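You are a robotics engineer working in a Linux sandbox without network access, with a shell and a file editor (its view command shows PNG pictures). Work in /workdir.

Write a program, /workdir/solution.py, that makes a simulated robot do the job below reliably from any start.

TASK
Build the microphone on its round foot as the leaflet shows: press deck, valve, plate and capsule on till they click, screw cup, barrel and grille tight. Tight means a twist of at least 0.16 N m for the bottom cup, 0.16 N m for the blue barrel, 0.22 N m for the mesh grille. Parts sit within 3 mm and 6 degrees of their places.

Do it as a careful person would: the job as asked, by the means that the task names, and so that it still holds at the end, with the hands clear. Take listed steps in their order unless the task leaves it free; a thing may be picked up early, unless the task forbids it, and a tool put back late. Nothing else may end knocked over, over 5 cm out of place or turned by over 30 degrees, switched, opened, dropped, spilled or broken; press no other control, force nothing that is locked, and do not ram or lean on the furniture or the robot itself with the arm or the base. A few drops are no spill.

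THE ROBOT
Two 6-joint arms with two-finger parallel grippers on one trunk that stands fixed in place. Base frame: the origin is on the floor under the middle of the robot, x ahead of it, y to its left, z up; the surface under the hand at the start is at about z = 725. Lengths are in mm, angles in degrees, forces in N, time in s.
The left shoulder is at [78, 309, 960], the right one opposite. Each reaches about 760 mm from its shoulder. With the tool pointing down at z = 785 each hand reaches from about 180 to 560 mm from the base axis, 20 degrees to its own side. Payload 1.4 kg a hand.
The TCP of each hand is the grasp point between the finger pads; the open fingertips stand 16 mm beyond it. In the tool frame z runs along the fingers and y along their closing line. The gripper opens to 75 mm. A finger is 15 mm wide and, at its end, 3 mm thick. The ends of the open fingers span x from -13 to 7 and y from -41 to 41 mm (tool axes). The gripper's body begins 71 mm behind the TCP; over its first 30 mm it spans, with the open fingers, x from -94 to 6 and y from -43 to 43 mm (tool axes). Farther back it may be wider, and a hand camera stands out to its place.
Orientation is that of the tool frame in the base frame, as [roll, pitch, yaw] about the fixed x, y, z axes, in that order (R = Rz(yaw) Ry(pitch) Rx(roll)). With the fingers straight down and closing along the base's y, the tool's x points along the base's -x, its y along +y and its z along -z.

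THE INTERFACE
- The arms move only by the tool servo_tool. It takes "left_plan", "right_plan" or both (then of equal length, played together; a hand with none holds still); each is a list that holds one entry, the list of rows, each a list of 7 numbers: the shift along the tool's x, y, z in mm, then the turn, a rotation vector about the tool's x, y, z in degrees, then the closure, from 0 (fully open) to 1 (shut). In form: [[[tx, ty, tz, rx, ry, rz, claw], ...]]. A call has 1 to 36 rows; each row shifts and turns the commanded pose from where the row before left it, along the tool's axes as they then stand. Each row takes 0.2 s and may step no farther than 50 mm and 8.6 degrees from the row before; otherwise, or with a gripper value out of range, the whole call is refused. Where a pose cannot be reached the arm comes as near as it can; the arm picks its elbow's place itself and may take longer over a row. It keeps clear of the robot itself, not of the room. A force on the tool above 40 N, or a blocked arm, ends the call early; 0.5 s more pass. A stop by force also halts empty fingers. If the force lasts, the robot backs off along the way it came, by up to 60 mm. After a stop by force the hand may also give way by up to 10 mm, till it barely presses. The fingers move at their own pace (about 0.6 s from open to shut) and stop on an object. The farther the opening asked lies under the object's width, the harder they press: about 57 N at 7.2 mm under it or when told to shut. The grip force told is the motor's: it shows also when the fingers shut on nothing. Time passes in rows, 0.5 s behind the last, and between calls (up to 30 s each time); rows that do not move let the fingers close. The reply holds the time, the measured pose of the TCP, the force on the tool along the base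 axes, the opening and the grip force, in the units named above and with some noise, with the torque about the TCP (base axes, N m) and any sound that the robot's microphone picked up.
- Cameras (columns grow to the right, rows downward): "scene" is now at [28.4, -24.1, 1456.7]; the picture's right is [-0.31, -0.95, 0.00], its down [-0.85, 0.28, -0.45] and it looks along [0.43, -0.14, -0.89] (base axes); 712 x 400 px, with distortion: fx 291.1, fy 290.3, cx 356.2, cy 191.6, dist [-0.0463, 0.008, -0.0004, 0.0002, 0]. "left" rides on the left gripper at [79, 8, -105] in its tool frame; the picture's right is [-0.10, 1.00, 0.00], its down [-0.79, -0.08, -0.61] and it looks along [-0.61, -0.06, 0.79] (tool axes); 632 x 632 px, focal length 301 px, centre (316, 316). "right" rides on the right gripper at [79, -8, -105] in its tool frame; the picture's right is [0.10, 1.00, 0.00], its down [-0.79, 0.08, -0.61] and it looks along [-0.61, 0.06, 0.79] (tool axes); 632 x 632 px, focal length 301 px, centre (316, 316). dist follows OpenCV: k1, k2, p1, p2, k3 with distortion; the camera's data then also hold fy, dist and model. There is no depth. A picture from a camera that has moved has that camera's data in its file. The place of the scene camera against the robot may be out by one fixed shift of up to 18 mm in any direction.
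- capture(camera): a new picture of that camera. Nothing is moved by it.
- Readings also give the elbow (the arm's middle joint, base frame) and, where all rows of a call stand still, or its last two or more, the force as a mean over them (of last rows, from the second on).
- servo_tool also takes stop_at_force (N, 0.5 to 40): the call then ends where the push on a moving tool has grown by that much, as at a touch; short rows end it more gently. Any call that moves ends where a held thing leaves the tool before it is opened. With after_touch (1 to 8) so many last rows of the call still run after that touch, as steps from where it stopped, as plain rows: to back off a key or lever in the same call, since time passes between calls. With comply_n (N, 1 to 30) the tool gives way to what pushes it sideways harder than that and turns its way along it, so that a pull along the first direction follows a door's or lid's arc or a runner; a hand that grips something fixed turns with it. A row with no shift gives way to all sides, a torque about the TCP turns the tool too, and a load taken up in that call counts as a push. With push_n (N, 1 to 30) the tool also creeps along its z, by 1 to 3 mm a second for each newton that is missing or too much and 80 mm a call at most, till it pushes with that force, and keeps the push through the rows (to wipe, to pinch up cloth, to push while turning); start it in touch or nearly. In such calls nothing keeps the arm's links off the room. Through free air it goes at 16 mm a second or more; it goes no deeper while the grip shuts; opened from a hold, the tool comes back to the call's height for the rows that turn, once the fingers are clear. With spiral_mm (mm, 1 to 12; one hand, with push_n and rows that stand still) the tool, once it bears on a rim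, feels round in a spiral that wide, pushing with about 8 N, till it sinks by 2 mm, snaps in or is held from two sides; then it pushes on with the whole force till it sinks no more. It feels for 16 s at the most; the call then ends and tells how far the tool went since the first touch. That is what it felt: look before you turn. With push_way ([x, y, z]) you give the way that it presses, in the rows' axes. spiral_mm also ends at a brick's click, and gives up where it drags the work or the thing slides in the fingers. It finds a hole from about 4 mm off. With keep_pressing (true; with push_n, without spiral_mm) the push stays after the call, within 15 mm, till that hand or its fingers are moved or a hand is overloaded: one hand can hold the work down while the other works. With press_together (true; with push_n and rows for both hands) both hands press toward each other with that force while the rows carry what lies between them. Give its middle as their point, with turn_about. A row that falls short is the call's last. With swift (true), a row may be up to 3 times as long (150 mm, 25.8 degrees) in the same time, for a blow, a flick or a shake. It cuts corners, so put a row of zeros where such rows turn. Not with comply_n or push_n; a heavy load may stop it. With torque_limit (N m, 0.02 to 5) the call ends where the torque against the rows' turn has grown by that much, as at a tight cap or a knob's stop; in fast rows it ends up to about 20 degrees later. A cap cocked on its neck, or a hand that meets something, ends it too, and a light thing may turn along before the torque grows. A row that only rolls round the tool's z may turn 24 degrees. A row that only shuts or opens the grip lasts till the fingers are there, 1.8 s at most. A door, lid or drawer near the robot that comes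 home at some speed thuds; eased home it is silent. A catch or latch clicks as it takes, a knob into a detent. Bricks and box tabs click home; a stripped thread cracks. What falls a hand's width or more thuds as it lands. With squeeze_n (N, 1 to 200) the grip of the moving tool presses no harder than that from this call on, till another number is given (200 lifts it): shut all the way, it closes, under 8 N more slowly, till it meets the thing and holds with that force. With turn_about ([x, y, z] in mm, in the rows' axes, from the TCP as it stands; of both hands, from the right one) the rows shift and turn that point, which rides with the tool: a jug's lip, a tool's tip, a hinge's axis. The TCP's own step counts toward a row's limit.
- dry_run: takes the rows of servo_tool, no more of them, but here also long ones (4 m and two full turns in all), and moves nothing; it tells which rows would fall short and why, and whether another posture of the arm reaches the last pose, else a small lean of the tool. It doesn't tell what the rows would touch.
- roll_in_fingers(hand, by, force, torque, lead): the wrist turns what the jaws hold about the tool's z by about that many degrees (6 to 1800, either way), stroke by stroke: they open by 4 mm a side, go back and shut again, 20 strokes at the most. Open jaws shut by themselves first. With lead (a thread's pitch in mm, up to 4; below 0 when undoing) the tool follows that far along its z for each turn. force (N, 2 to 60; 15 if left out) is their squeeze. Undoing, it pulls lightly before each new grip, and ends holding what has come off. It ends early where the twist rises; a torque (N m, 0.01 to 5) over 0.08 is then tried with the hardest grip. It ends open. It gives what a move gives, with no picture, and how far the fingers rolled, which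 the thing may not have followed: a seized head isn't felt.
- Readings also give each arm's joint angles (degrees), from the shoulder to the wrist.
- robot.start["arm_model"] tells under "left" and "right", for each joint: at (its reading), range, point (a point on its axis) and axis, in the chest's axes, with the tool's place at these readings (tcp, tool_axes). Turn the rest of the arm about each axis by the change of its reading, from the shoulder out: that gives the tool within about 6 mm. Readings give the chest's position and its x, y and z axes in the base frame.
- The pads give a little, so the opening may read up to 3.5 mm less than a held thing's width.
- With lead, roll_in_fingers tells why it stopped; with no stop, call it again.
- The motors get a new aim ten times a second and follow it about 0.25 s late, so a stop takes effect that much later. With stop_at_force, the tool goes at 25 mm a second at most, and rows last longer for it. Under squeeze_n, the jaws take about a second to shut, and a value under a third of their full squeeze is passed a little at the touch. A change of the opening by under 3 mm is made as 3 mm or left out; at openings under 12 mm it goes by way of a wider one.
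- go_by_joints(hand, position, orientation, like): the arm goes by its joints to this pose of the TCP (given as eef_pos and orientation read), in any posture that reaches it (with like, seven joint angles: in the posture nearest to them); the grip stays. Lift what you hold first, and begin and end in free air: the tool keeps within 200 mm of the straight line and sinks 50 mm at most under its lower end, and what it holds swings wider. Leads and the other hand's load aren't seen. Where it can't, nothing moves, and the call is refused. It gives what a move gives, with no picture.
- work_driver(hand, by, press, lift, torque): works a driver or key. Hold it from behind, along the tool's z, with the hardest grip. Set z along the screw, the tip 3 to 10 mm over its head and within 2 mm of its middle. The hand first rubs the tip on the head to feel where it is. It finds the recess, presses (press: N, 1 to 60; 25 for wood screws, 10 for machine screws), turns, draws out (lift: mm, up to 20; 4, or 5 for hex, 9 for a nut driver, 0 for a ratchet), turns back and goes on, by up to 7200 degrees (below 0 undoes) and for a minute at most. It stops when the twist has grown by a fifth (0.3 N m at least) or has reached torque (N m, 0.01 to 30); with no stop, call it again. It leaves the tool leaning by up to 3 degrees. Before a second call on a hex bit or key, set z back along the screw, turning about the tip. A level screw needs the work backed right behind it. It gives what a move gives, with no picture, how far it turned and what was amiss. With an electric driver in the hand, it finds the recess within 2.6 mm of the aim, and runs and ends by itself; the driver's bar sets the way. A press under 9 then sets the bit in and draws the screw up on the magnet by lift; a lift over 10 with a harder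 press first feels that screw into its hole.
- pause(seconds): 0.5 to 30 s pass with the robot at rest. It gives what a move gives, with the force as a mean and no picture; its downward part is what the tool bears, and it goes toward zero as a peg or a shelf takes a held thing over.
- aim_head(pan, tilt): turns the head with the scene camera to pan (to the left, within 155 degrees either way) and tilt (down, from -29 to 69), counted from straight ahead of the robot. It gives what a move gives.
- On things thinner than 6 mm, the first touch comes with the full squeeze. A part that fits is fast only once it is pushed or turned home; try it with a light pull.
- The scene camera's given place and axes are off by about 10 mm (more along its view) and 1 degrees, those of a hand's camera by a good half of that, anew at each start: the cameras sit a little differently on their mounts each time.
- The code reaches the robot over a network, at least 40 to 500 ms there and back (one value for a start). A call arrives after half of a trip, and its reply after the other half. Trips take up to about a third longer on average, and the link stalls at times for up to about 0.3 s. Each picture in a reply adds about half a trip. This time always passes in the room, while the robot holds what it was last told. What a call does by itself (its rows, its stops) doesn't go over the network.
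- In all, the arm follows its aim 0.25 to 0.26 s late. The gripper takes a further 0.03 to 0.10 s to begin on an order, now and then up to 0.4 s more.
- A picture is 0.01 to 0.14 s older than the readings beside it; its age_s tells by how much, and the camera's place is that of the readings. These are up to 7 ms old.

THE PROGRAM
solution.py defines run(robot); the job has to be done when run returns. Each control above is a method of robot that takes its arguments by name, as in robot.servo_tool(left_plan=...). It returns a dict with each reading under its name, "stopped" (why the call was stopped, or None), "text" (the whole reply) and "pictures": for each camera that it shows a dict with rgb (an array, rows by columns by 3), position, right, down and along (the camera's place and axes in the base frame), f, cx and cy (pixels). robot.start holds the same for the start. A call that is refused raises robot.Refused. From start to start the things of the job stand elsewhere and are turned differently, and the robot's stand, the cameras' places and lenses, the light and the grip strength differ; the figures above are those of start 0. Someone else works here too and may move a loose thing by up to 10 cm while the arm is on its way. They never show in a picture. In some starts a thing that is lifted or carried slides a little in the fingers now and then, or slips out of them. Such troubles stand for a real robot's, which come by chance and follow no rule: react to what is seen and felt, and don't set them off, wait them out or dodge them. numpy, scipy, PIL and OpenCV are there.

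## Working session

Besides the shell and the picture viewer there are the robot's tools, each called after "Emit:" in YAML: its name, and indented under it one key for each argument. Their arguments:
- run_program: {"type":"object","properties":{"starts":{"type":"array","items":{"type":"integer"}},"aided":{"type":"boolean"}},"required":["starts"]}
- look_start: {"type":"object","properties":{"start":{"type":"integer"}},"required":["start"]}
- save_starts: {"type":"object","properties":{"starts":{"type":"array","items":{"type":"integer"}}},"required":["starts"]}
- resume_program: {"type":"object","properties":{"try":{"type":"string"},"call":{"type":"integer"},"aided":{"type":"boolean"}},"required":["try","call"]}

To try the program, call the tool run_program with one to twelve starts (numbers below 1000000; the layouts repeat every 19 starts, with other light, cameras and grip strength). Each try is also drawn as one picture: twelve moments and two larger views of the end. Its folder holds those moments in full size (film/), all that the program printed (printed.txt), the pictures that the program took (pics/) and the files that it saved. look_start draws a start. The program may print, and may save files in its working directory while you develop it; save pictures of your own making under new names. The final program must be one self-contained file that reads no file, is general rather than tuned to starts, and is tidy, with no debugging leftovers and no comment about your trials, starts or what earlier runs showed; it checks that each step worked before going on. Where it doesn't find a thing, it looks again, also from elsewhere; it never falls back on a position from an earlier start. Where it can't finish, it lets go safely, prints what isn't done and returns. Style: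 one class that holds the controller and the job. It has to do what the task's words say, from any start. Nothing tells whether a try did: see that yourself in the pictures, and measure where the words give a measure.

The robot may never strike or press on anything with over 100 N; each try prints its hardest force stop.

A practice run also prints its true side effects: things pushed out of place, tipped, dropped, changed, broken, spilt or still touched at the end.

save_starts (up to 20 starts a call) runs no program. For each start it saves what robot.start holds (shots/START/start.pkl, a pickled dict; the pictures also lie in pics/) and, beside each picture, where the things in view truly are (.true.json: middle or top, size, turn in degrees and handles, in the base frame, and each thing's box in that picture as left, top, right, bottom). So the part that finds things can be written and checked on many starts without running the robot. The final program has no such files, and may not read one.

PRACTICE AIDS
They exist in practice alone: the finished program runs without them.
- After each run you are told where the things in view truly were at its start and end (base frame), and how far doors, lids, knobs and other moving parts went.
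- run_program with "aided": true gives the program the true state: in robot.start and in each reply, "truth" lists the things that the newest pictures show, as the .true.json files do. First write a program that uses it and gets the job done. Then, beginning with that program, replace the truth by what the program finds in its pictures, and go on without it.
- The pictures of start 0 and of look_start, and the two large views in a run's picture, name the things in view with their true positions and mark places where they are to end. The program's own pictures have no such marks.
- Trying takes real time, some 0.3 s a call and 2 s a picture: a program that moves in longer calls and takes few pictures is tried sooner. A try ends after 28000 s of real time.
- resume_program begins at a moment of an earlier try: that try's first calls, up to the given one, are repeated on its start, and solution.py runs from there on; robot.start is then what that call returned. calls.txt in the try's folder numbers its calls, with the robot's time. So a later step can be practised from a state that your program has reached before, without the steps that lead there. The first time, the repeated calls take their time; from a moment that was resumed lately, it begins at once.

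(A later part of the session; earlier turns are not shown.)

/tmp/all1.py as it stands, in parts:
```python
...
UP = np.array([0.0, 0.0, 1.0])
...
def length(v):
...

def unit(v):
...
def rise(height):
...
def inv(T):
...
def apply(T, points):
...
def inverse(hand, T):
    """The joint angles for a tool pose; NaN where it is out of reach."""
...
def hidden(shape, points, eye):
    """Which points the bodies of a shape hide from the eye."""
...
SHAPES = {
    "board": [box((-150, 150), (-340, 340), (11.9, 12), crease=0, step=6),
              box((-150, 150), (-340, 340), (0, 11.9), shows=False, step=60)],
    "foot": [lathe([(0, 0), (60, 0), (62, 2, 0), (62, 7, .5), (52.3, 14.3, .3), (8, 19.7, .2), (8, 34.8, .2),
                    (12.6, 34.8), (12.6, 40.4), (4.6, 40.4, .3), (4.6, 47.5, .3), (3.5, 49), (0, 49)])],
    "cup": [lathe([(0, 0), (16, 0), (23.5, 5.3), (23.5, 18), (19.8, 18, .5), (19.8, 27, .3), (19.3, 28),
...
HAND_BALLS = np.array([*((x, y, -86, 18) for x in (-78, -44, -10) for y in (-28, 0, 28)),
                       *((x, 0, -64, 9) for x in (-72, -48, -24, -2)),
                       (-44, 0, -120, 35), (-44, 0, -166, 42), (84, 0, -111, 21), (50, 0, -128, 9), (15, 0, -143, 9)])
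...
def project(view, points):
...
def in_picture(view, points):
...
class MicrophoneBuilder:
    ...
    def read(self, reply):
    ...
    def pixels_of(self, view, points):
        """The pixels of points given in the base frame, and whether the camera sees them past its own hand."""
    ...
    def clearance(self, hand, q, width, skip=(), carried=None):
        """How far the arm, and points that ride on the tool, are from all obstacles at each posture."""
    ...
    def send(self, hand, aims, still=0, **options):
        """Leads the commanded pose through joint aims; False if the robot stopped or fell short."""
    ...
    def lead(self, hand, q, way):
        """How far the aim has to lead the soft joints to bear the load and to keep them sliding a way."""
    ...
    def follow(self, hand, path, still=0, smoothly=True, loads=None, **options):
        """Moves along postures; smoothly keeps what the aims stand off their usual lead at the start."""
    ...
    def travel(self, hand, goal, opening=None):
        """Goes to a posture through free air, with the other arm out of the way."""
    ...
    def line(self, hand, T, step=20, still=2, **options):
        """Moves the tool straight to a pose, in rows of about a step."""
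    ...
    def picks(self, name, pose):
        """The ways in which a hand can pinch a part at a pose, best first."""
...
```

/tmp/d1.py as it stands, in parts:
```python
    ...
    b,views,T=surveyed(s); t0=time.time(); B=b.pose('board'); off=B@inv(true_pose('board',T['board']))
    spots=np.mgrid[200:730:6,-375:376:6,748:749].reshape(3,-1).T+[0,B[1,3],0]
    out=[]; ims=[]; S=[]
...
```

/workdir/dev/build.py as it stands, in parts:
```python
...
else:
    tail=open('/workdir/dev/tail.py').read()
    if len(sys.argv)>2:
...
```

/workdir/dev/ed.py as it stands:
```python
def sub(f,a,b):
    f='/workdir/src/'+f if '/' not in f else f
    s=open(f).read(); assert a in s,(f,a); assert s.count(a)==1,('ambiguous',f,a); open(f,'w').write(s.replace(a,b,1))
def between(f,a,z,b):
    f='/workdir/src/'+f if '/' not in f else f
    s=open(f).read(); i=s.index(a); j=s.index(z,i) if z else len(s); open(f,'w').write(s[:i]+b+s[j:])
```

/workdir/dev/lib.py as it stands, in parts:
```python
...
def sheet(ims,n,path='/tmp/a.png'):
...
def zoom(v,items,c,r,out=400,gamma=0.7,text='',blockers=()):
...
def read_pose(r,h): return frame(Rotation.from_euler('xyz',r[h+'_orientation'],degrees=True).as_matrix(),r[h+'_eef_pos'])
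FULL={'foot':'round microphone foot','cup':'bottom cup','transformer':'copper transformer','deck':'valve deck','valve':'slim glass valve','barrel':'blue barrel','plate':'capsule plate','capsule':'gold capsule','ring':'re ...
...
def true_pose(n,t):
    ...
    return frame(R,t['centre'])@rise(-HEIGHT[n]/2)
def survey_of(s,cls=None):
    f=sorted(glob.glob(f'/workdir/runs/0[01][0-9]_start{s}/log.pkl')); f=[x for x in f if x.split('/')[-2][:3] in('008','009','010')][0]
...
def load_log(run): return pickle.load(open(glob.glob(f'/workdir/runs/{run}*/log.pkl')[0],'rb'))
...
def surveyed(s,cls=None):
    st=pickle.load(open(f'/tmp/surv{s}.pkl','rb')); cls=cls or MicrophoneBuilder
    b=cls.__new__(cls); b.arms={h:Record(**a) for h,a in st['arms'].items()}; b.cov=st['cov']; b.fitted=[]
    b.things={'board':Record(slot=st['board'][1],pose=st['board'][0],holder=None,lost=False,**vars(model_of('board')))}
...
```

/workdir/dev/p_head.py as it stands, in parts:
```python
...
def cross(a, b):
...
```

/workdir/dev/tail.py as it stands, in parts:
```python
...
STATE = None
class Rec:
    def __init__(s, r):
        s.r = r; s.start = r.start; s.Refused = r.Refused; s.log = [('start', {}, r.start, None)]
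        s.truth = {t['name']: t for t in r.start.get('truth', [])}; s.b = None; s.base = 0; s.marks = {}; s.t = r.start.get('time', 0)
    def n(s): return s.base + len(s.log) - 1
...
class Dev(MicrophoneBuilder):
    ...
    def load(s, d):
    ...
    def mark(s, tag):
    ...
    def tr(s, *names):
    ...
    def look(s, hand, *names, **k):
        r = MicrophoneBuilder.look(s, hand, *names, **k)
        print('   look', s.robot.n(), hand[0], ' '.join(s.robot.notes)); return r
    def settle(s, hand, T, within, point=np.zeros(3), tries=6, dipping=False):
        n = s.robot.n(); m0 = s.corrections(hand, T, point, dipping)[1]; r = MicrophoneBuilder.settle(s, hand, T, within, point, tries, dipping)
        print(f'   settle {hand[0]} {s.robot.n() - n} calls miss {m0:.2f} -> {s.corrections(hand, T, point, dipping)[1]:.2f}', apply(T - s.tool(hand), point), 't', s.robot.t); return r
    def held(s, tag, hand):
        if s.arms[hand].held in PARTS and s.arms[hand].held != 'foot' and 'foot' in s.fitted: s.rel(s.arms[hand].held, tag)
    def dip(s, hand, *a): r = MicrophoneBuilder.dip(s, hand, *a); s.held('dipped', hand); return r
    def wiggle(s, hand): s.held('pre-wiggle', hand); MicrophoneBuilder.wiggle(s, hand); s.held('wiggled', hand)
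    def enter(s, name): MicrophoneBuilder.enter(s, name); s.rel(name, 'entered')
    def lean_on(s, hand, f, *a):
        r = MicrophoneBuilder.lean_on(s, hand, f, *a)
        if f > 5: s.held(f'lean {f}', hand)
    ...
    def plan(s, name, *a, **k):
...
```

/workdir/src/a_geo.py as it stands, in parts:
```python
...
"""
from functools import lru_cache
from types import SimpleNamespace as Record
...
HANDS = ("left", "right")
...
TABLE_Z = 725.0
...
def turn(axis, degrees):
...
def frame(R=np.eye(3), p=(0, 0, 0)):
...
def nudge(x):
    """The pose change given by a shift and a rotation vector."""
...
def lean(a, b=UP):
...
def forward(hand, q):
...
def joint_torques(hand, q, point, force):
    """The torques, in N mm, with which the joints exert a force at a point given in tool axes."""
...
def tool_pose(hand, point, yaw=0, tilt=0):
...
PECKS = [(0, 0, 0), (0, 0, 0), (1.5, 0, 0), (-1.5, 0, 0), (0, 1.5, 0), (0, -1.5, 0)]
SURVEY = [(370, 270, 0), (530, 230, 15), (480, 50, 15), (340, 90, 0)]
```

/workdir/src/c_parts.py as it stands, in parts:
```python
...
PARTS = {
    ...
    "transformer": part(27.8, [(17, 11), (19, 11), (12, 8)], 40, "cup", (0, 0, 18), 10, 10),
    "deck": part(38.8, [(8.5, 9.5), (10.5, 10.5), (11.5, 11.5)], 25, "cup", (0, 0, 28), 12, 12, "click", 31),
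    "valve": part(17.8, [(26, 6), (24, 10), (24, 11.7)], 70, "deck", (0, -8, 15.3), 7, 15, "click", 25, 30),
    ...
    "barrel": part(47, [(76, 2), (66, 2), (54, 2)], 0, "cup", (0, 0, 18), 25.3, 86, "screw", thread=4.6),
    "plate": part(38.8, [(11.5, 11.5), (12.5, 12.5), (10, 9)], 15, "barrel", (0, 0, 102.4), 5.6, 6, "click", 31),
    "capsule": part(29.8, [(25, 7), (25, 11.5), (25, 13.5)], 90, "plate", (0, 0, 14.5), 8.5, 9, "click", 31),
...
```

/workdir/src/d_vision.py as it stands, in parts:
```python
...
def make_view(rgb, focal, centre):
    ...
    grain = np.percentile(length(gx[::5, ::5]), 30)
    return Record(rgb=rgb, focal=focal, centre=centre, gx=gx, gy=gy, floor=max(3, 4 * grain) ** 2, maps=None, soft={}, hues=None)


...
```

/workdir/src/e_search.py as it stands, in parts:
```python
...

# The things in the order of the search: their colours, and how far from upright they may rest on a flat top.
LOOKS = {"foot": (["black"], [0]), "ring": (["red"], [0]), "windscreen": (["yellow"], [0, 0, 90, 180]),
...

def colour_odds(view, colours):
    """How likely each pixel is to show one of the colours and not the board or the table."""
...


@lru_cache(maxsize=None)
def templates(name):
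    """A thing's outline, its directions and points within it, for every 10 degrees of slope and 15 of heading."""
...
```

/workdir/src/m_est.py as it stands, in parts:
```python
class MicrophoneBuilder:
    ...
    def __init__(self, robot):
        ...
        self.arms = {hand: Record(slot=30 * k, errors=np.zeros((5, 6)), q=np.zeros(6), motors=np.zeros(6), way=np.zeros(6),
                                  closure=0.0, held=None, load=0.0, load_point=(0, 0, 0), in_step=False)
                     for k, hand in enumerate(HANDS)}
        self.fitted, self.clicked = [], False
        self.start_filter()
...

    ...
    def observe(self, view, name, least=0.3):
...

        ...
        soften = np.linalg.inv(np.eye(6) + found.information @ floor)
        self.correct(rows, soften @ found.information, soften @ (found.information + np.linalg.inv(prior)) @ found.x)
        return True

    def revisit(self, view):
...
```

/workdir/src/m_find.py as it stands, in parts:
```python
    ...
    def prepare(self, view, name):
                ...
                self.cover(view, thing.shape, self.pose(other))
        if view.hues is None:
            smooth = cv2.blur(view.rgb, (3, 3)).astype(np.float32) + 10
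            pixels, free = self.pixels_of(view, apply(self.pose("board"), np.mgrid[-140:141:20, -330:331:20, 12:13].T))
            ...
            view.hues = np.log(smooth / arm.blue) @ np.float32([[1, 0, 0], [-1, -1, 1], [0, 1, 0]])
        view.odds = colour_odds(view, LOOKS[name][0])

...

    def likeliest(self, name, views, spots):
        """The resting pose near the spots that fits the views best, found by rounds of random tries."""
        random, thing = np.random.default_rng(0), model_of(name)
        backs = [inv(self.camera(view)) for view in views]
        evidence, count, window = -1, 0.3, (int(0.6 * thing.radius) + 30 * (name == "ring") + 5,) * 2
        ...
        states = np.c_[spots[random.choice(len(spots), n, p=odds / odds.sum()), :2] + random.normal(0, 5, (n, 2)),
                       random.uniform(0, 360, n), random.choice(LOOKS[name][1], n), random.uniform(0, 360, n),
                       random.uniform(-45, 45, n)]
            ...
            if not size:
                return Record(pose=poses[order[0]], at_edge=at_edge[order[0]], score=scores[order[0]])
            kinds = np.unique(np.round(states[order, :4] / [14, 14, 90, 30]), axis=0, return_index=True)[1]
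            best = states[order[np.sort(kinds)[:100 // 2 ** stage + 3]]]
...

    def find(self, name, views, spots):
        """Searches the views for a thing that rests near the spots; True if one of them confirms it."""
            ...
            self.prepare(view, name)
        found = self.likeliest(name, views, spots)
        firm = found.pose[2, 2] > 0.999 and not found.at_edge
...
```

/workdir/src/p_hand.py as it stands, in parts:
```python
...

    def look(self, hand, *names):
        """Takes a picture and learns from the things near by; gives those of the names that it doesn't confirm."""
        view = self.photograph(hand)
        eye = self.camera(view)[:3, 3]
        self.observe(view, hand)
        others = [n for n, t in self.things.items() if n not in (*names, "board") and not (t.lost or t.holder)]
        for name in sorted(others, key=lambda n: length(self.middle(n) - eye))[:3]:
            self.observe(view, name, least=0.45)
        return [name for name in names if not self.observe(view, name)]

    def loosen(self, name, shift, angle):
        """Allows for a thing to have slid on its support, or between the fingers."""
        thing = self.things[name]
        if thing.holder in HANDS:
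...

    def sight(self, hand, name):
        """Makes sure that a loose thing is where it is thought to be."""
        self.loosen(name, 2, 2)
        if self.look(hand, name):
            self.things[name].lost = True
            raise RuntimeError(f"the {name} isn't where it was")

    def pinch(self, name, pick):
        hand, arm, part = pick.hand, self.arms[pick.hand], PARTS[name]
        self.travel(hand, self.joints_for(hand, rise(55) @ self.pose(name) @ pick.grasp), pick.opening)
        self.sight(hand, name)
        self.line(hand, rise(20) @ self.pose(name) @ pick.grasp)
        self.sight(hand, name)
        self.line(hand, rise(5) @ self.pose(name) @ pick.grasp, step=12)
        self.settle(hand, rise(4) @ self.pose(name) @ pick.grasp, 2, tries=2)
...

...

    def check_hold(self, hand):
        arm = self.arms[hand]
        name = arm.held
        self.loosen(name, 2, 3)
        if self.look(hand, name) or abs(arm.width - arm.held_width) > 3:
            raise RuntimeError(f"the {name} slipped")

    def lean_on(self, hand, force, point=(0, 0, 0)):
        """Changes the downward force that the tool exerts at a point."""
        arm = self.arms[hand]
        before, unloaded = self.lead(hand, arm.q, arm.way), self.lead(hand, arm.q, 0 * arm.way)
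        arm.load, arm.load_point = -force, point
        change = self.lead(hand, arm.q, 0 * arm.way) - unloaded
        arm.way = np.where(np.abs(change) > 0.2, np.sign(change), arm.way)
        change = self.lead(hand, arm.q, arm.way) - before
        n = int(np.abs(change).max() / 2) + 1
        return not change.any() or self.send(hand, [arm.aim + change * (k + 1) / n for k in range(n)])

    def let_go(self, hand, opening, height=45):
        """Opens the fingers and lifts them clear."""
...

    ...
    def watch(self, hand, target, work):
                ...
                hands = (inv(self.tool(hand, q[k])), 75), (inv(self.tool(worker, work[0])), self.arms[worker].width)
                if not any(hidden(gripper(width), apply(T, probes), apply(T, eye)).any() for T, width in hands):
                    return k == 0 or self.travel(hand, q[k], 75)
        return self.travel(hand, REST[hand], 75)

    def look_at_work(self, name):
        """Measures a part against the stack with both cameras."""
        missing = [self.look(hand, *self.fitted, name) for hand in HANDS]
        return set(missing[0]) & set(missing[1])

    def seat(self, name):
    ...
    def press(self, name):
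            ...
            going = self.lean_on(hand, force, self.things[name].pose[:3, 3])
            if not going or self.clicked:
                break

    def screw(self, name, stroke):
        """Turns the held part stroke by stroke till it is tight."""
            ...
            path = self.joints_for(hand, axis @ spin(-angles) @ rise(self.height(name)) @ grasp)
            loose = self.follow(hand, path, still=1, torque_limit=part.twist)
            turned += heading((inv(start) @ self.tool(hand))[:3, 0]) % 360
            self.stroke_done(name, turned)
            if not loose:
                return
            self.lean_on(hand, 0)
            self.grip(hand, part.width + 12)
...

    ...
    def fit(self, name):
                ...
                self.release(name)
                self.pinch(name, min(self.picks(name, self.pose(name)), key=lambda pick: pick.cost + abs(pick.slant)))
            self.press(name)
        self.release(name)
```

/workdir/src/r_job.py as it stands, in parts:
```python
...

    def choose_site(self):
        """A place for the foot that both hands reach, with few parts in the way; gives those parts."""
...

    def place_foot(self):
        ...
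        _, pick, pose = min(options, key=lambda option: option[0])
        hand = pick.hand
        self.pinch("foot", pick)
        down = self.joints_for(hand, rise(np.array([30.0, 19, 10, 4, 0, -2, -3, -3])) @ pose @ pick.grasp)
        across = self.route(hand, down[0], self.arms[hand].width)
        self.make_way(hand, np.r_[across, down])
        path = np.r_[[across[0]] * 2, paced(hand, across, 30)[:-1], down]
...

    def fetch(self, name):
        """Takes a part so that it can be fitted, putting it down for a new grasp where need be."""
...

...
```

View /tmp/a.png

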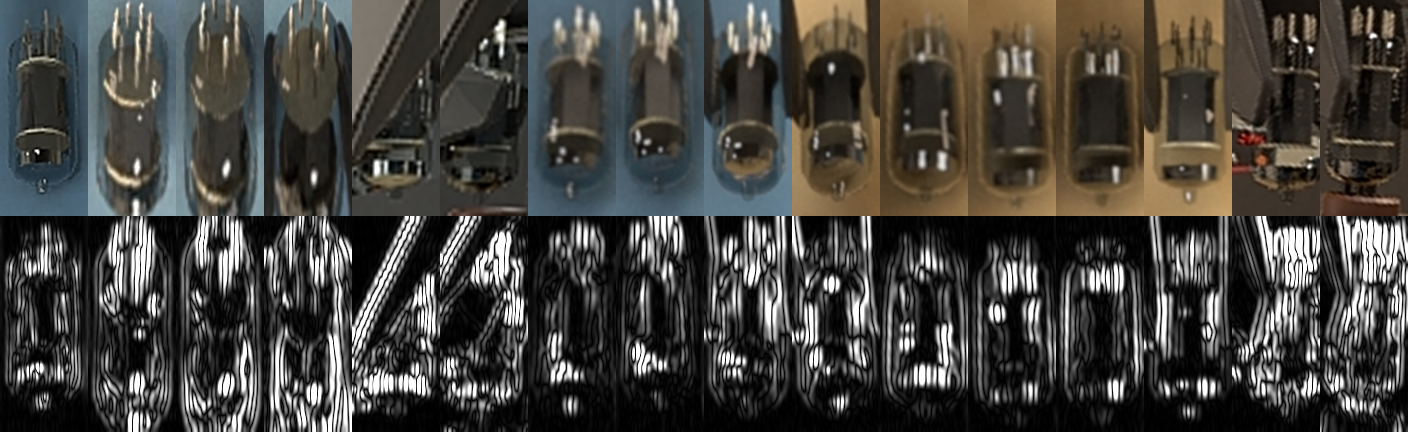

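```bash
cd /workdir; cat > /tmp/t3.py <<'E'
exec(open('/workdir/dev/lib.py').read())
D=pickle.load(open('/tmp/valves.pkl','rb'))
def ev(v,P,a,b,mode):
    side=unit(np.cross(UP,inv(P)[:3,3]))
    along,across=np.mgrid[-3:41.3:.25,-9:9.1:.25]
    px=project(v,apply(P,along[...,None]*UP+across[...,None]*side)).astype(np.float32)
    g=np.log(cv2.remap(v.rgb,px,None,cv2.INTER_CUBIC).mean(2)+20)
    ridge=np.abs(cv2.GaussianBlur(g,(0,0),1.,sigmaY=2)-cv2.GaussianBlur(g,(0,0),3,sigmaY=2))
    if mode==0: prof=np.log(ridge[:,16:-16].mean(1)+.003)
    elif mode==1: prof=np.log(ridge[:,16:-16]+.005).mean(1)
    else:
        gy=np.abs(cv2.GaussianBlur(g,(0,0),2.,sigmaY=1)-cv2.GaussianBlur(g,(0,0),2,sigmaY=3))
        prof=np.log(ridge[:,16:-16].mean(1)+.005)-.7*np.log(gy[:,16:-16].mean(1)+.005)
    k=(along[:,0]>a)&(along[:,0]<b)
    return (prof-prof[::-1])[k].mean()
for mode in (0,1,2):
  for a,b in((0,9),(0,6),(1,8)):
    print(mode,a,b,np.array([min(ev(v,P@rise(d),a,b,mode) for d in(-1.5,0,1.5)) for c,v,P,bl in D]))
E
python /tmp/t3.py
```

```text
0 0 9 [ 0.5   0.53  0.16 -0.07 -0.17  0.8   0.23  0.98  1.01  0.44  0.01  1.    0.6   0.76  0.27  0.52]
0 0 6 [ 1.05  0.53  0.42 -0.21 -0.57  0.75  0.6   1.48  1.26  0.53  0.03  0.54 -0.33  0.57  0.46  0.59]
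0 1 8 [ 0.66  0.42  0.11 -0.11 -0.47  0.83 -0.09  1.12  1.07  0.44 -0.2   1.1   0.45  0.57  0.26  0.57]
1 0 9 [ 0.49  0.61  0.21 -0.09 -0.55  0.64  0.2   0.81  0.96  0.4  -0.03  0.97  0.58  0.81  0.16  0.47]
1 0 6 [ 0.82  0.64  0.42 -0.21 -0.95  0.37  0.52  1.21  1.16  0.62 -0.08  0.63 -0.12  0.75  0.23  0.51]
1 1 8 [ 0.54  0.52  0.16 -0.12 -0.81  0.66 -0.03  0.93  0.99  0.41 -0.25  1.07  0.52  0.67  0.11  0.5 ]
2 0 9 [0.21 1.11 0.5  0.39 0.76 0.71 0.29 1.07 1.06 0.38 0.19 1.33 0.85 0.96 0.58 0.9 ]
2 0 6 [ 0.76  0.97  0.47  0.31  0.42  0.7   0.67  1.1   1.18 -0.01  0.42  0.58 -0.11  0.92  0.95  1.28]
2 1 8 [0.33 1.03 0.53 0.38 0.41 0.9  0.36 1.12 1.06 0.26 0.2  1.19 0.69 1.01 0.78 1.13]
```

```bash
cd /workdir; grep -h "^   !" runs/015_start*/printed.txt | sed 's/^   ! [0-9]* [a-z_]* [0-9.]* //' | cut -c1-150 | sed 's/[0-9.]\+/N/g' | sort | uniq -c | sort -rn | head -20
cat > /tmp/e.py <<'E'
exec(open('/workdir/dev/ed.py').read())
between('e_search.py','# The things in the order','def colour_odds','''# The things in the order of the search: their colours, and how far from upright they rest, unless they fall and if so.
LOOKS = {"foot": (["black"], [0], []), "ring": (["red"], [0], []), "windscreen": (["yellow"], [0], [90, 180]),
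         "card": (["green"], [0], [84, 96]), "transformer": (["copper"], [0], [90, 180]),
         "capsule": (["gold"], [98], [0]), "barrel": (["blue"], [0, 90, 90, 90], [180]),
         "plate": (["black"], [0], [155]), "rack": (["grey"], [0], []), "cup": (["grey"], [0], [90, 180]),
         "deck": (["grey", "brown"], [0], [90, 160]), "grille": (["grey"], [0, 90, 90, 90], [180]),
         "valve": (["glass"], [90], [0]), "stand": (["grey"], [0], [])}


''')
sub('m_find.py','''        if view.hues is None:
''','''        rim = apply(inv(self.camera(view)) @ self.pose("board"), SHAPES["board"][0].edges[:, :3] + [[[0, 0, 0]], [[0, 0, -12]]])
        for u, v in project(view, rim[in_picture(view, rim)]).astype(int).tolist():
            cv2.circle(view.open, (u, v), 4, 0, -1)
        if view.hues is None:
''')
sub('m_find.py','def likeliest(self, name, views, spots):','def likeliest(self, name, views, spots, tilts):')
sub('m_find.py','random.choice(LOOKS[name][1], n)','random.choice(tilts, n)')
sub('m_find.py','found = self.likeliest(name, views, spots)','found = self.likeliest(name, views, spots, LOOKS[name][1] + LOOKS[name][2] * (name in self.fallen))')
sub('m_est.py','self.fitted, self.clicked = [], False','self.fitted, self.fallen, self.clicked = [], set(), False')
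sub('m_est.py','load_point=(0, 0, 0), in_step=False)','load_point=(0, 0, 0), in_step=False,\n                                  blue=np.float32([110, 140, 160]))')
sub('/workdir/dev/lib.py',"b.cov=st['cov']; b.fitted=[]","b.cov=st['cov']; b.fitted=[]; b.fallen=set()")
E
python /tmp/e.py; export OMP_NUM_THREADS=1; python /tmp/d1.py 0 2 4 6 8 10 12 14 > /tmp/o1 & python /tmp/d1.py 1 3 5 7 9 11 13 15 17 > /tmp/o2; wait; sort -n /tmp/o1 /tmp/o2
```

```text
      4 stopped in row N (left hand): the torque grew by the amount asked; the commanded pose is now the measured one {'stopped in row N (left hand)': 'the to
      2 None {'heard': 'snap'}
      1 None {'left hand out of reach, approached as far as the arm can': "row N (row N: the arm would meet the robot's body; short by N mm and N degree
      1 None {'heard': 'pop'}
0 41s fo40 ri30 wi30 ca19 tr42 ca29 ba35 pl39 ra24 cu33 de38 gr23 E483 va27 st48
1 39s fo40 ri32 wi33 E5 T11/0 ca23 tr47 ca34 ba28 pl40 ra29 cu36 de35 gr24 E10 T122/102 va28 st50
2 31s fo37 ri32 wi32 ca27 tr40 ca34 ba28 pl43 ra25 cu34 de36 gr27 va28 st17
3 33s fo32 ri31 wi34 ca20 E86 tr25 ca27 ba33 pl39 ra26 cu25 E6 de26 gr23 E535 T89/0 va24 st43
4 33s fo38 ri32 wi27 E5 ca24 tr35 ca34 ba13 E567 T21/90 pl36 ra23 cu31 de35 gr28 va27 st47
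5 34s fo37 ri29 wi32 E8 ca26 tr39 ca25 ba34 pl47 ra22! cu29 de33 gr23 E451 va26 st44
6 30s fo40 ri32 wi32 E5 ca23 tr40 ca32 ba27 E5 pl39 ra22! cu35 de38 gr33 va26 E6 st51
7 35s fo39 ri32 wi48 ca17 tr39 ca31 ba26 E24 T97/85 pl40 ra24! cu34 de34 gr22 E410 T54/90 va29 st54
8 31s fo38 ri30 wi33 E6 ca23 tr41 ca34 ba27 pl47 ra22 cu32 de34 gr28 va25 st52
9 31s fo33 ri22 wi26 E9 ca26 tr40 ca19 ba27 pl34 ra23! cu32 de34 gr22 E14 va26 st50
10 30s fo40 ri32 wi24 E7 ca24 tr37 ca29 ba23 E6 pl43 ra21 cu27 de33 gr22 E12 va27 st48
11 26s fo42 ri35 wi19 E8 ca25 tr34 ca23 ba27 pl47 ra23 cu32 de33 gr24 E429 va29 st49
12 31s fo40 ri34 wi28 E6 ca25 tr35 ca26 ba33 pl45 ra23 cu34 de37 gr25 va22! E472 T90/0 st36
13 34s fo35 ri31 wi30 ca20 tr26 E5 ca32 ba27 E26 T81/90 pl42 ra23 cu26 E5 de25 gr26 va25 E5 st43
14 33s fo40 ri33 wi33 E6 ca21 tr37 ca31 ba34 pl46 ra22 cu29 de35 gr23 E619 va27 E5 st52
15 35s fo44 ri33 wi48 ca24 tr40 ca29 ba30 E5 pl44 ra21 cu30 de34 gr23 E428 va28 st50
17 30s fo41 ri33 wi34 E8 T7/15 ca22 tr43 ca35 ba30 pl35 ra24 cu31 de33 gr23! E542 T131/90 va27 st50
```

```bash
cd /workdir; cat > /tmp/t4.py <<'E'
exec(open('/workdir/dev/lib.py').read())
ims=[]
for s in (0,3,5,7,11,14,15,17):
    ims.append(pickle.load(open(f'/tmp/ims{s}.pkl','rb'))[11])
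for s in (0,3,5,7,11,14,15,17):
    b,views,T=surveyed(s); c=np.array(T['grille']['centre'])+(b.pose('board')@inv(true_pose('board',T['board'])))[:3,3]*0
    c=apply(b.pose('board')@inv(true_pose('board',T['board'])),np.array(T['grille']['centre']))
    v=min(views,key=lambda v:length(c-b.camera(v)[:3,3])-150*b.pixels_of(v,c+np.array([(0,0,0),(20,0,0),(-20,0,0),(0,20,0),(0,-20,0)]))[1].sum()); p=apply(inv(b.camera(v)),c)
    ims.append(zoom(v,[],project(v,p),55*v.focal/p[2],130,text=f'{s} {p[2]:.0f}'))
sheet([cv2.resize(i,None,fx=1.5,fy=1.5) for i in ims],8)
E
python /tmp/t4.py
```

```text
(no output)
```

View /tmp/a.png

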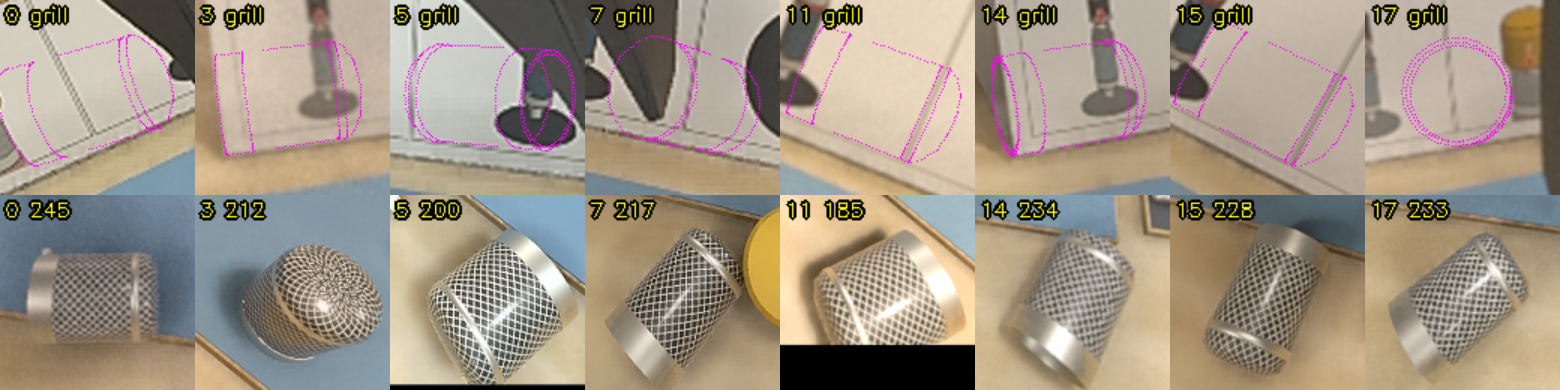

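```bash
cd /workdir; cat > /tmp/t4.py <<'E'
exec(open('/workdir/dev/lib.py').read())
ims=[]
for s in (0,3,5,9,13,14):
    b,views,T=surveyed(s)
    c=apply(b.pose('board')@inv(true_pose('board',T['board'])),np.array(T['grille']['centre']))
    vs=sorted(views,key=lambda v:length(c-b.camera(v)[:3,3])-150*b.pixels_of(v,c+np.array([(0,0,0),(20,0,0),(-20,0,0),(0,20,0),(0,-20,0)]))[1].sum())
    for v in vs[:2]:
        grey=np.log(v.rgb.mean(2,dtype=np.float32)+30)
        r=cv2.morphologyEx(cv2.cornerMinEigenVal(grey,5),cv2.MORPH_OPEN,np.ones((11,11),np.uint8))
        px=b.pixels_of(v,c[None])[0][0]; print(s,'%.0f'%length(c-b.camera(v)[:3,3]),np.sqrt(np.median(r[px[1]-8:px[1]+8,px[0]-8:px[0]+8]))*1000,np.sqrt(np.percentile(r,[50,90,97]))*1000)
        o=r**2/(r**2+.00012**2)
        ims.append(cv2.resize((v.rgb*.5+o[...,None]*[127,0,127]).astype(np.uint8),(380,380)))
sheet(ims,4)
E
python /tmp/t4.py
```

```text
0 259 250.33035 [14.09 30.31 45.62]
0 271 203.2898 [13.53 28.7  42.72]
3 267 332.1957 [ 5.61 16.52 40.79]
3 276 301.1264 [ 7.63 19.32 52.38]
5 268 522.6412 [ 4.26 20.05 69.  ]
5 272 493.8677 [ 5.39 22.28 73.24]
9 268 148.89685 [ 5.34 12.19 23.48]
9 281 97.021164 [ 5.99 13.96 24.78]
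13 261 336.06436 [11.   22.78 34.56]
13 269 255.21704 [11.3  25.94 45.45]
14 275 264.66925 [10.72 24.67 44.36]
14 553 90.992355 [ 5.29 15.03 25.2 ]
```

```bash
cd /workdir; cat > /tmp/e.py <<'E'
exec(open('/workdir/dev/ed.py').read())
sub('e_search.py','''@lru_cache(maxsize=None)
def templates''','''def mesh_odds(view):
    """How likely each pixel is to show wire mesh, which has corners all over."""
    corners = cv2.cornerMinEigenVal(np.log(view.rgb.mean(2, dtype=np.float32) + 30), 5)
    corners = cv2.morphologyEx(corners, cv2.MORPH_OPEN, np.ones((11, 11), np.uint8))
    return corners ** 2 / (corners ** 2 + 0.006 ** 2)


def pin_evidence(view, pose):
    """Above zero if the valve's pins, fine lines along its axis, show at the end where the pose has them."""
    along, across = np.mgrid[-3:41.3:0.25, -9:9.1:0.25, 0:1][:2]
    points = along * UP + across * unit(np.cross(UP, inv(pose)[:3, 3]))
    strip = np.log(cv2.remap(view.rgb, project(view, apply(pose, points)).astype(np.float32), None, cv2.INTER_CUBIC).mean(2) + 20)

    def lines(fine, coarse):
        detail = cv2.GaussianBlur(strip, (0, 0), fine[0], sigmaY=fine[1]) - cv2.GaussianBlur(strip, (0, 0), coarse[0], sigmaY=coarse[1])
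        return np.log(np.abs(detail)[:, 16:-16].mean(1) + 0.005)
    profile = lines((1, 2), (3, 2)) - 0.7 * lines((2, 1), (2, 3))
    return (profile - profile[::-1])[13:48].mean()


@lru_cache(maxsize=None)
def templates''')
sub('e_search.py','"grille": (["grey"], [0, 90','"grille": ([], [0, 90')
sub('m_find.py','view.odds = colour_odds(view, LOOKS[name][0])','view.odds = mesh_odds(view) if name == "grille" else colour_odds(view, LOOKS[name][0])')
sub('/tmp/d1.py',"spots=np.mgrid[200:730:6,","spots=np.mgrid[200:B[0,3]+140:6,")
E
python /tmp/e.py; export OMP_NUM_THREADS=1; python /tmp/d1.py 0 2 4 6 8 10 12 14 > /tmp/o1 & python /tmp/d1.py 1 3 5 7 9 11 13 15 17 > /tmp/o2; wait; sort -n /tmp/o1 /tmp/o2
```

```text
0 42s fo40 ri30 wi30 ca19 tr42 ca29 ba34 pl40 ra24 cu33 de37 gr25 va27 st48
1 45s fo40 ri32 wi34 E6 ca23 tr47 ca33 ba28 pl43 ra22 cu36 de35 gr25 E8 T85/102 va28 st50
2 34s fo37 ri33 wi31 ca27 tr40 ca33 ba28 pl43 ra25 cu34 de36 gr28 va28 st17
3 33s fo32 ri31 wi34 ca21 E101 tr25 ca27 ba25 E16 T82/99 pl39 ra24 cu25 E6 de26 gr27 va25 st42
4 34s fo38 ri32 wi26 E5 ca24 tr35 ca34 ba11! E49 T0/90 pl37 ra28 cu35 de35 gr27 va27 st47
5 34s fo37 ri29 wi31 E8 ca27 tr39 ca26 ba33 pl47 ra22 cu29 de34 gr26 va26 st44
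6 39s fo40 ri32 wi32 E5 ca24 tr40 ca32 ba26 pl38 ra22! cu36 de38 gr29 va26 E5 T99/90 st51
7 38s fo39 ri32 wi49 E6 T6/13 ca18 tr39 ca31 ba26 E22 T98/85 pl38 ra24! cu34 de33 gr22 va29 st53
8 34s fo38 ri30 wi33 E6 ca24 tr42 ca34 ba29 pl46 ra23 cu31 de34 gr27 va26 st52
9 38s fo33 ri22 wi25 E7 ca26 tr40 ca20 ba24 pl36 ra23! cu32 de35 gr19 E12 va26 st50
10 26s fo40 ri32 wi24 E7 ca24 tr37 ca30 ba23 E6 pl43 ra21 cu27 de34 gr25 E14 va28 st48
11 23s fo42 ri35 wi19 E7 ca25 tr34 ca22 ba27 pl47 ra30 cu32 de33 gr27 va29 st49
12 29s fo40 ri33 wi28 E6 ca25 tr35 ca25 ba33 pl44 ra23 cu33 de37 gr22 va22! E472 T90/0 st36
13 25s fo35 ri31 wi30 ca20 tr26 ca32 ba27 E25 pl42 ra23 cu26 E5 de28 gr22 va26 st43
14 33s fo40 ri33 wi33 E6 ca21 tr37 ca31 ba34 pl46 ra22 cu34 de35 gr19 E11 T2/90 va27 E5 st52
15 31s fo44 ri33 wi48 ca25 tr40 ca29 ba31 pl44 ra22 cu31 de34 gr23 va28 st50
17 35s fo41 ri33 wi36 E5 ca23 tr43 ca34 ba31 pl37 ra24 cu31 de34 gr26 va27 st52
```

```bash
cd /workdir; grep -l "meet the robot" runs/*/printed.txt; grep -h -B3 -A3 "meet the robot" runs/015*/printed.txt | cut -c1-400; grep -h "site" runs/015*/printed.txt; cat > /tmp/t5.py <<'E'
exec(open('/workdir/dev/lib.py').read())
for r in ('015_start5','015_start6'):
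    L=load_log(r)
    for i,(n,k,o,st) in enumerate(L):
        if 'out of reach' in o.get('text',''):
            print(r,i,o['text'][:600]); h='left' if 'left_plan' in k else 'right'; T=read_pose(o,h); print(h,T,inverse(h,T),apply(T,HAND_BALLS[:,:3])[-5:])
E
python /tmp/t5.py
```

```text
runs/007_start0/printed.txt
runs/015_start6/printed.txt
   rel entered cup [0.19 0.47 4.22] tilt [-0.16 -0.16] t 118.8 F [ 2.2 -1.7  6.5] [0.25, 0.1, -0.05] w 46.3
   rel pre-wiggle cup [0.64 0.39 3.74] tilt [-0.23 -0.1 ] t 121.7 F [ 0.5 -0.1  8.2] [0.22, 0.1, -0.03] w 46.3
   rel wiggled cup [0.73 0.62 3.96] tilt [-0.3  -0.17] t 126.0 F [ 2.5 -1.2  9.1] [0.2, 0.12, -0.06] w 46.3
   ! 71 servo_tool 133.2 None {'left hand out of reach, approached as far as the arm can': "row 21 (row 21: the arm would meet the robot's body; short by 1.0 mm and 7.0 degrees)"}
   rel stroke 143 cup [-0.83  0.26  4.09] tilt [0.41 0.51] t 133.2 F [ 3.5 -5.1  2.9] [0.26, 0.22, 0.03] w 46.1
   truth cup [282.0, -23.0, 783.0] yaw -1.0 tilt 0 [769.0, 797.0] {} | est [279.12 -30.03 783.5 ] tilt 0.6
   truth foot [282.0, -23.0, 749.0] yaw 121.0 tilt 0 [725.0, 774.0] {} | est [279.94 -30.51 749.51] tilt 0.2
site [285. -30. 725.]
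site [285. -30. 725.]
    for n in b.choose_site(): b.move_aside(n); b.tr(n)
site [265. -20. 725.]
site [280. -30. 725.]
site [285. -30. 725.]
015_start6 71 time: 133.2
left_eef_pos: [271.3, -38.1, 794.9]
left_orientation: [176.1, 1.4, 43.0]
left_force: [3.5, -5.1, 2.9]
left_torque: [0.26, 0.22, 0.03]
left_gripper_width: 46.1
left_gripper_force: 49.7
left_joint angles: [64.0, 37.0, 0.0, 99.1, 39.8, 89.8, -73.0]
left_elbow: [139.0, 139.1, 1171.0]
left hand out of reach, approached as far as the arm can: row 21 (row 21: the arm would meet the robot's body; short by 1.0 mm and 7.0 degrees)
right_eef_pos: [355.1, -187.3, 814.3]
right_orientation: [132.6, 21.5, -164.2]
right_force: [-0.9, 0.1, 2.1]
right_torque: [-0.1, 0.07, -0.04]
right_gripper_width:
left [[  0.73   0.68   0.03 271.3 ]
 [  0.68  -0.73  -0.07 -38.1 ]
 [ -0.02   0.07  -1.   794.9 ]
 [  0.     0.     0.     1.  ]] [-63.97  37.04   9.11  39.72  -0.2   72.97] [[235.7  -60.13 915.66]
 [234.39 -57.08 961.54]
 [329.55  26.54 903.56]
 [304.2    4.48 921.34]
 [278.18 -18.38 937.16]]
```

```bash
cd /workdir; cat > /tmp/e.py <<'E'
exec(open('/workdir/dev/ed.py').read())
sub('a_geo.py','SURVEY = [(370, 270, 0), (530, 230, 15), (480, 50, 15), (340, 90, 0)]','SURVEY = [(280, 320), (480, 280), (550, 200), (420, 140), (310, 190), (260, 240)]')
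sub('c_parts.py','[(8.5, 9.5), (10.5, 10.5), (11.5, 11.5)], 25','[(10.5, 10.5), (11.5, 11.5)], 25')
sub('c_parts.py','[(11.5, 11.5), (12.5, 12.5), (10, 9)], 15','[(12.5, 12.5), (11.5, 11.5)], 15')
sub('e_search.py','"valve": (["glass"], [90], [0])','"valve": (["glass"], [0, 90, 90], [])')
sub('d_vision.py','''    return Record(rgb=rgb, focal=focal, centre=centre, gx=gx, gy=gy, floor=max(3, 4 * grain) ** 2, maps=None, soft={}, hues=None)''',
'''    return Record(rgb=rgb, focal=focal, centre=centre, gx=gx, gy=gy, floor=max(3, 4 * grain) ** 2,
                  maps=None, soft={}, hues=None, found={})''')
sub('m_est.py','''        self.correct(rows, soften @ found.information, soften @ (found.information + np.linalg.inv(prior)) @ found.x)
''','''        self.correct(rows, soften @ found.information, soften @ (found.information + np.linalg.inv(prior)) @ found.x)
        view.found[name] = found.score
''')
sub('m_est.py','self.fitted, self.fallen, self.clicked = [], set(), False','self.fitted, self.fallen, self.clicked, self.pins = [], set(), False, 0\n        self.random = np.random.default_rng(0)')
sub('m_find.py','''        random, thing = np.random.default_rng(0), model_of(name)
''','''        random, thing = self.random, model_of(name)
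        tilts = LOOKS[name][1] + LOOKS[name][2] * (name in self.fallen)
        for view in views:
            self.prepare(view, name)
''')
sub('m_find.py','def likeliest(self, name, views, spots, tilts):','def likeliest(self, name, views, spots):')
sub('m_find.py','''                return Record(pose=poses[order[0]], at_edge=at_edge[order[0]], score=scores[order[0]])
''','''                pose = poses[order[0]]
                firm = pose[2, 2] > 0.999 and not at_edge[order[0]] and name != "valve"
                doubt = ([2.5, 2.5, 0.4], [0.5, 0.5, 4]) if firm else ([3, 3, 2], 5)
                return Record(pose=pose, doubt=level_spread(pose, thing.middle, *doubt), score=scores[order[0]])
''')
between('m_find.py','    def find(self, name, views, spots):',None,'''    def spots(self, around=(0, 0), reach=np.inf):
        """Points over the board and the table in front of it."""
        x, y = self.pose("board")[:2, 3]
        spots = np.mgrid[196:x + 140:6, y - 375:y + 376:6, TABLE_Z + 23:TABLE_Z + 24].reshape(3, -1).T
        distances = length(spots[:, :2] - around[:2])
        return spots[distances < reach + distances.min()]

    def find(self, name, views):
        """Searches the views for a thing; True if one of them confirms it."""
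        found = self.likeliest(name, views, self.spots())
        self.set_thing(name, found.pose, found.doubt)
        self.last_score = found.score
        near = sorted(views, key=lambda view: length(self.middle(name) - self.camera(view)[:3, 3]))[:6]
        self.things[name].lost = not any([self.observe(self.revisit(view), name) for view in near]) or found.score < 0.15
        return not self.things[name].lost

    def reconsider(self, view, name):
        """Takes up a pose near by that fits a close view clearly better than the estimate; True if there is one."""
        thing, back, old = self.things[name], inv(self.camera(view)), self.pose(name)
        rival = self.likeliest(name, [view], self.spots(self.middle(name), 125))
        fit = match(view, thing.shape, back @ rival.pose, rival.doubt, self.blockers(view, name))
        self.rival = rival.score, fit and fit.score
        if not fit or rival.score < 0.15 or fit.score < view.found.get(name, 0.23) + 0.07:
            return False
        self.set_thing(name, rival.pose @ nudge(fit.x), rival.doubt)
        self.observe(view, name)
        self.pins = 0
        return length(apply(self.pose(name) - old, thing.middle)) > 8 or lean(self.pose(name)[:3, 2], old[:3, 2]) > 12

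    def check_pins(self, view):
        """Turns the estimate of a lying valve end for end if its pins show at the other end; True if so."""
        thing = self.things["valve"]
        self.pins += pin_evidence(view, inv(self.camera(view)) @ self.pose("valve")) * (thing.pose[2, 2] < 0.7)
        if self.pins >= 0:
            return False
        self.pins, pose = -self.pins, thing.pose @ frame(turn("x", 180), (0, 0, 38.2))
        self.set_thing("valve", pose, level_spread(pose, thing.middle, 2, 3))
        self.observe(view, "valve")
        return True

''')
between('p_hand.py','    def look(self','    def loosen','''    def look(self, hand, *names):
        """Takes a picture, and learns from the named things and those near by."""
        view = self.photograph(hand)
        eye = self.camera(view)[:3, 3]
        self.observe(view, hand)
        others = [n for n, t in self.things.items() if n not in (*names, "board") and not (t.lost or t.holder)]
        for name in sorted(others, key=lambda n: length(self.middle(n) - eye))[:3]:
            self.observe(view, name, least=0.45)
        for name in names:
            self.observe(view, name)
        return view

''')
between('p_hand.py','    def sight(self','    def pinch','''    def sight(self, hand, name):
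        """Measures a thing from near by; False if it turns out to lie quite otherwise than thought."""
        thing = self.things[name]
        self.loosen(name, 2 * (not thing.holder), 2)
        view = self.look(hand, name)
        moved = not thing.holder and self.reconsider(view, name)
        if name not in view.found and not thing.holder:
            thing.lost = True
            raise RuntimeError(f"the {name} isn't where it was")
        return not (name == "valve" and not thing.holder and self.check_pins(view) or moved)

''')
between('p_hand.py','    def pinch','        self.line(hand, rise(5) @ self.pose(name)','''    def approach(self, name, pick):
        """Comes close over a thing; False if that shows that the pick doesn't suit."""
        hand = pick.hand
        self.travel(hand, self.joints_for(hand, rise(55) @ self.pose(name) @ pick.grasp), pick.opening)
        if not self.sight(hand, name):
            return False
        self.line(hand, rise(20) @ self.pose(name) @ pick.grasp)
        return self.sight(hand, name)

    def pinch(self, name, pick):
        hand, arm, part = pick.hand, self.arms[pick.hand], PARTS[name]
''')
between('p_hand.py','    def check_hold','    def let_go','''    def check_hold(self, hand):
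        """Measures how the held thing lies between the fingers."""
        name = self.arms[hand].held
        for shift, angle in ((2, 3), (5, 9)):
            self.loosen(name, shift, angle)
            if name in self.look(hand, name).found:
                return
        raise RuntimeError(f"the {name} has slipped in the fingers")

    def lean_on(self, hand, force, point=(0, 0, 0)):
        """Sets the downward force that the tool exerts at a point, from where the arm has got to."""
        arm = self.arms[hand]
        arm.load, arm.load_point = -force, point
        arm.way = np.sign(joint_torques(hand, arm.q, point, -force * UP)) * [0, 1, 1, 0, 0, 0]
        change = arm.motors + self.lead(hand, arm.q, arm.way) - arm.aim
        n = int(np.abs(change).max() / 2) + 1
        return self.send(hand, [arm.aim + change * (k + 1) / n for k in range(n)])

''')
sub('p_hand.py','''                if not any(hidden(gripper(width), apply(T, probes), apply(T, eye)).any() for T, width in hands):
                    return k == 0 or self.travel(hand, q[k], 75)
        return self.travel(hand, REST[hand], 75)
''','''                if not any(hidden(gripper(width), apply(T, probes), apply(T, eye)).any() for T, width in hands):
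                    with suppress(RuntimeError):
                        return k == 0 or self.travel(hand, q[k], 75)
        return self.travel(hand, REST[hand], 75)
''')
sub('a_geo.py','from functools','from contextlib import suppress\nfrom functools')
sub('p_hand.py','''        missing = [self.look(hand, *self.fitted, name) for hand in HANDS]
        return set(missing[0]) & set(missing[1])
''','''        return any([name in self.look(hand, *self.fitted, name).found for hand in HANDS])
''')
sub('p_hand.py','''            if not going or self.clicked:
                break
''','''            if not going or self.clicked:
                break
        self.lean_on(hand, 0)
''')
sub('p_hand.py','''            loose = self.follow(hand, path, still=1, torque_limit=part.twist)
''','''            self.follow(hand, path, still=1, torque_limit=part.twist)
''')
sub('p_hand.py','''            if not loose:
                return
''','''            if "torque" in (self.reply["stopped"] or ""):
                return
''')
sub('p_hand.py','''                self.pinch(name, min(self.picks(name, self.pose(name)), key=lambda pick: pick.cost + abs(pick.slant)))
''','''                pick = min(self.picks(name, self.pose(name)), key=lambda pick: pick.cost + abs(pick.slant))
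                self.approach(name, pick)
                self.pinch(name, pick)
''')
between('r_job.py','    def survey','    def choose_site','''    def viewpoints(self, scatter=0):
        """Postures from which the hands' cameras see the whole table between them."""
        points = []
        for hand, side in zip(HANDS, (1, -1)):
            for x, y in SURVEY:
                dx, dy, yaw = self.random.uniform(-scatter, scatter, 3)
                q = inverse(hand, tool_pose(hand, np.add((x + dx, side * y + dy, 890), np.outer([0, 30, 60], UP)), yaw, 15))
                points += [(hand, posture) for posture in q[self.clearance(hand, q, 75) > 15][:1]]
        return points

    def view_from(self, hand, q):
        self.travel(hand, q, 75)
        return self.photograph(hand)

    def survey(self):
        """Finds the board and all things on and before it."""
        views = []
        for scatter in (0, 35, 50):
            views += [self.view_from(*point) for point in self.viewpoints(scatter)]
            if "board" in self.things or self.find_board(views):
                for name in LOOKS:
                    if name not in self.things or self.things[name].lost:
                        self.find(name, views)
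                if not any(self.things[name].lost for name in PARTS):
                    break
        if "board" not in self.things:
            raise RuntimeError("the parts board isn't to be seen")

    def locate(self, name):
        """Seeks a lost part, first from the viewpoints that are nearest to where it was."""
        last = self.middle(name)
        for scatter in (0, 35, 50):
            points, views = self.viewpoints(scatter), []
            points.sort(key=lambda point: length(forward(*point)[:3, 3] - last - [30, 0, 0]))
            for point in points:
                views.append(self.view_from(*point))
                self.observe(views[-1], point[0])
                if len(views) % 3 == 0 and self.find(name, views):
                    return
        raise RuntimeError(f"the {name} isn't to be seen")

''')
sub('r_job.py','''        hand = pick.hand
        self.pinch("foot", pick)
''','''        hand = pick.hand
        if not self.approach("foot", pick):
            return
        self.pinch("foot", pick)
''')
between('r_job.py','    def fetch',None,'''    def fetch(self, name, just_aside=False):
        """Takes a part so that it can be fitted, putting it down for a new grasp where need be."""
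        for _ in range(8):
            pick, place = self.plan(name, just_aside)
            if self.approach(name, pick):
                self.take(name, pick)
                if place is not None:
                    self.put_down(name, place)
                if place is None or just_aside:
                    return
        raise RuntimeError(f"no hand gets a good hold of the {name}")
''')
sub('/workdir/dev/tail.py','''        print('   look', s.robot.n(), hand[0], ' '.join(s.robot.notes)); return r''','''        print('   look', s.robot.n(), hand[0], ' '.join(s.robot.notes)); return r
    def find(s, name, views):
        r = MicrophoneBuilder.find(s, name, views); t = s.robot.truth.get(FULL.get(name))
        s.finds = getattr(s, 'finds', []) + [f"{name[:4]}{s.last_score * 100:.0f}{'' if r else '!'}" + (lambda e: f" E{e:.0f}" if e > 9 else '')(length(apply(s.true_pose('board') @ inv(s.pose('board')), s.middle(name)) - t['centre']) if t and FULL['board'] in s.robot.truth else 0)]
        if name == 'stand' or len(views) < 12: print('   found', ' '.join(s.finds)); s.finds = []
        return r
    def reconsider(s, view, name):
        p, f = s.pose(name), view.found.get(name, 0); r = MicrophoneBuilder.reconsider(s, view, name)
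        if r or not f or (s.rival[1] or 0) > f + .07: print('   reconsider', name, r, 'was %.2f' % f, 'rival', np.array(s.rival, float), 'shift', apply(s.pose(name) - p, s.things[name].middle), 'turn %.0f' % lean(p[:3, 2], s.pose(name)[:3, 2]))
        return r
    def check_pins(s, view): r = MicrophoneBuilder.check_pins(s, view); print('   pins %.2f' % s.pins, r); return r''')
sub('/workdir/dev/tail.py',"s.b = None; s.base = 0;","s.b = None; s.base = 0; s.notes = [];")
E
python /tmp/e.py
cat > /tmp/j_mech.py <<'E'
def tries(b, f, name, *a):
    for k in range(3):
        try:
            if b.things[name].lost: b.locate(name)
            return f(*a)
        except RuntimeError as e:
            print('TROUBLE', e)
            if any(arm.held for arm in b.arms.values()) or k == 2: raise
def job(b):
    if not STATE:
        b.survey(); b.mark('surveyed')
    if 'foot' not in b.fitted:
        for n in b.choose_site(): tries(b, b.fetch, n, n, True); b.tr(n)
        print('site', b.site)
        while 'foot' not in b.fitted: tries(b, b.place_foot, 'foot')
        b.tr('foot'); b.mark('foot')
    for name in list(PARTS)[1:]:
        if name in b.fitted: continue
        if b.things[name].holder not in HANDS: tries(b, b.fetch, name, name); b.tr(name); b.mark(name + '_held')
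        b.fit(name); b.fitted.append(name); b.mark(name + '_done')
E
python dev/build.py /tmp/j_mech.py; python - <<'E'
exec(open('/workdir/dev/lib.py').read())
b=MicrophoneBuilder(Record(start=pickle.load(open('/workdir/shots/0/start.pkl','rb'))))
for sc in (0,35,50):
    P=b.viewpoints(sc); print(len(P),[forward(h,q)[:3,3].round() for h,q in P][:6])
E
```

```text
built 1837 lines
12 [array([280., 320., 890.]), array([480., 280., 890.]), array([550., 200., 890.]), array([420., 140., 890.]), array([310., 190., 890.]), array([260., 240., 890.])]
12 [array([279., 347., 890.]), array([470., 285., 890.]), array([557., 189., 890.]), array([447., 121., 890.]), array([281., 213., 890.]), array([242., 266., 890.])]
11 [array([274., 365., 890.]), array([473., 292., 890.]), array([420., 143., 890.]), array([301., 213., 890.]), array([303., 201., 890.]), array([ 323., -273.,  890.])]
```

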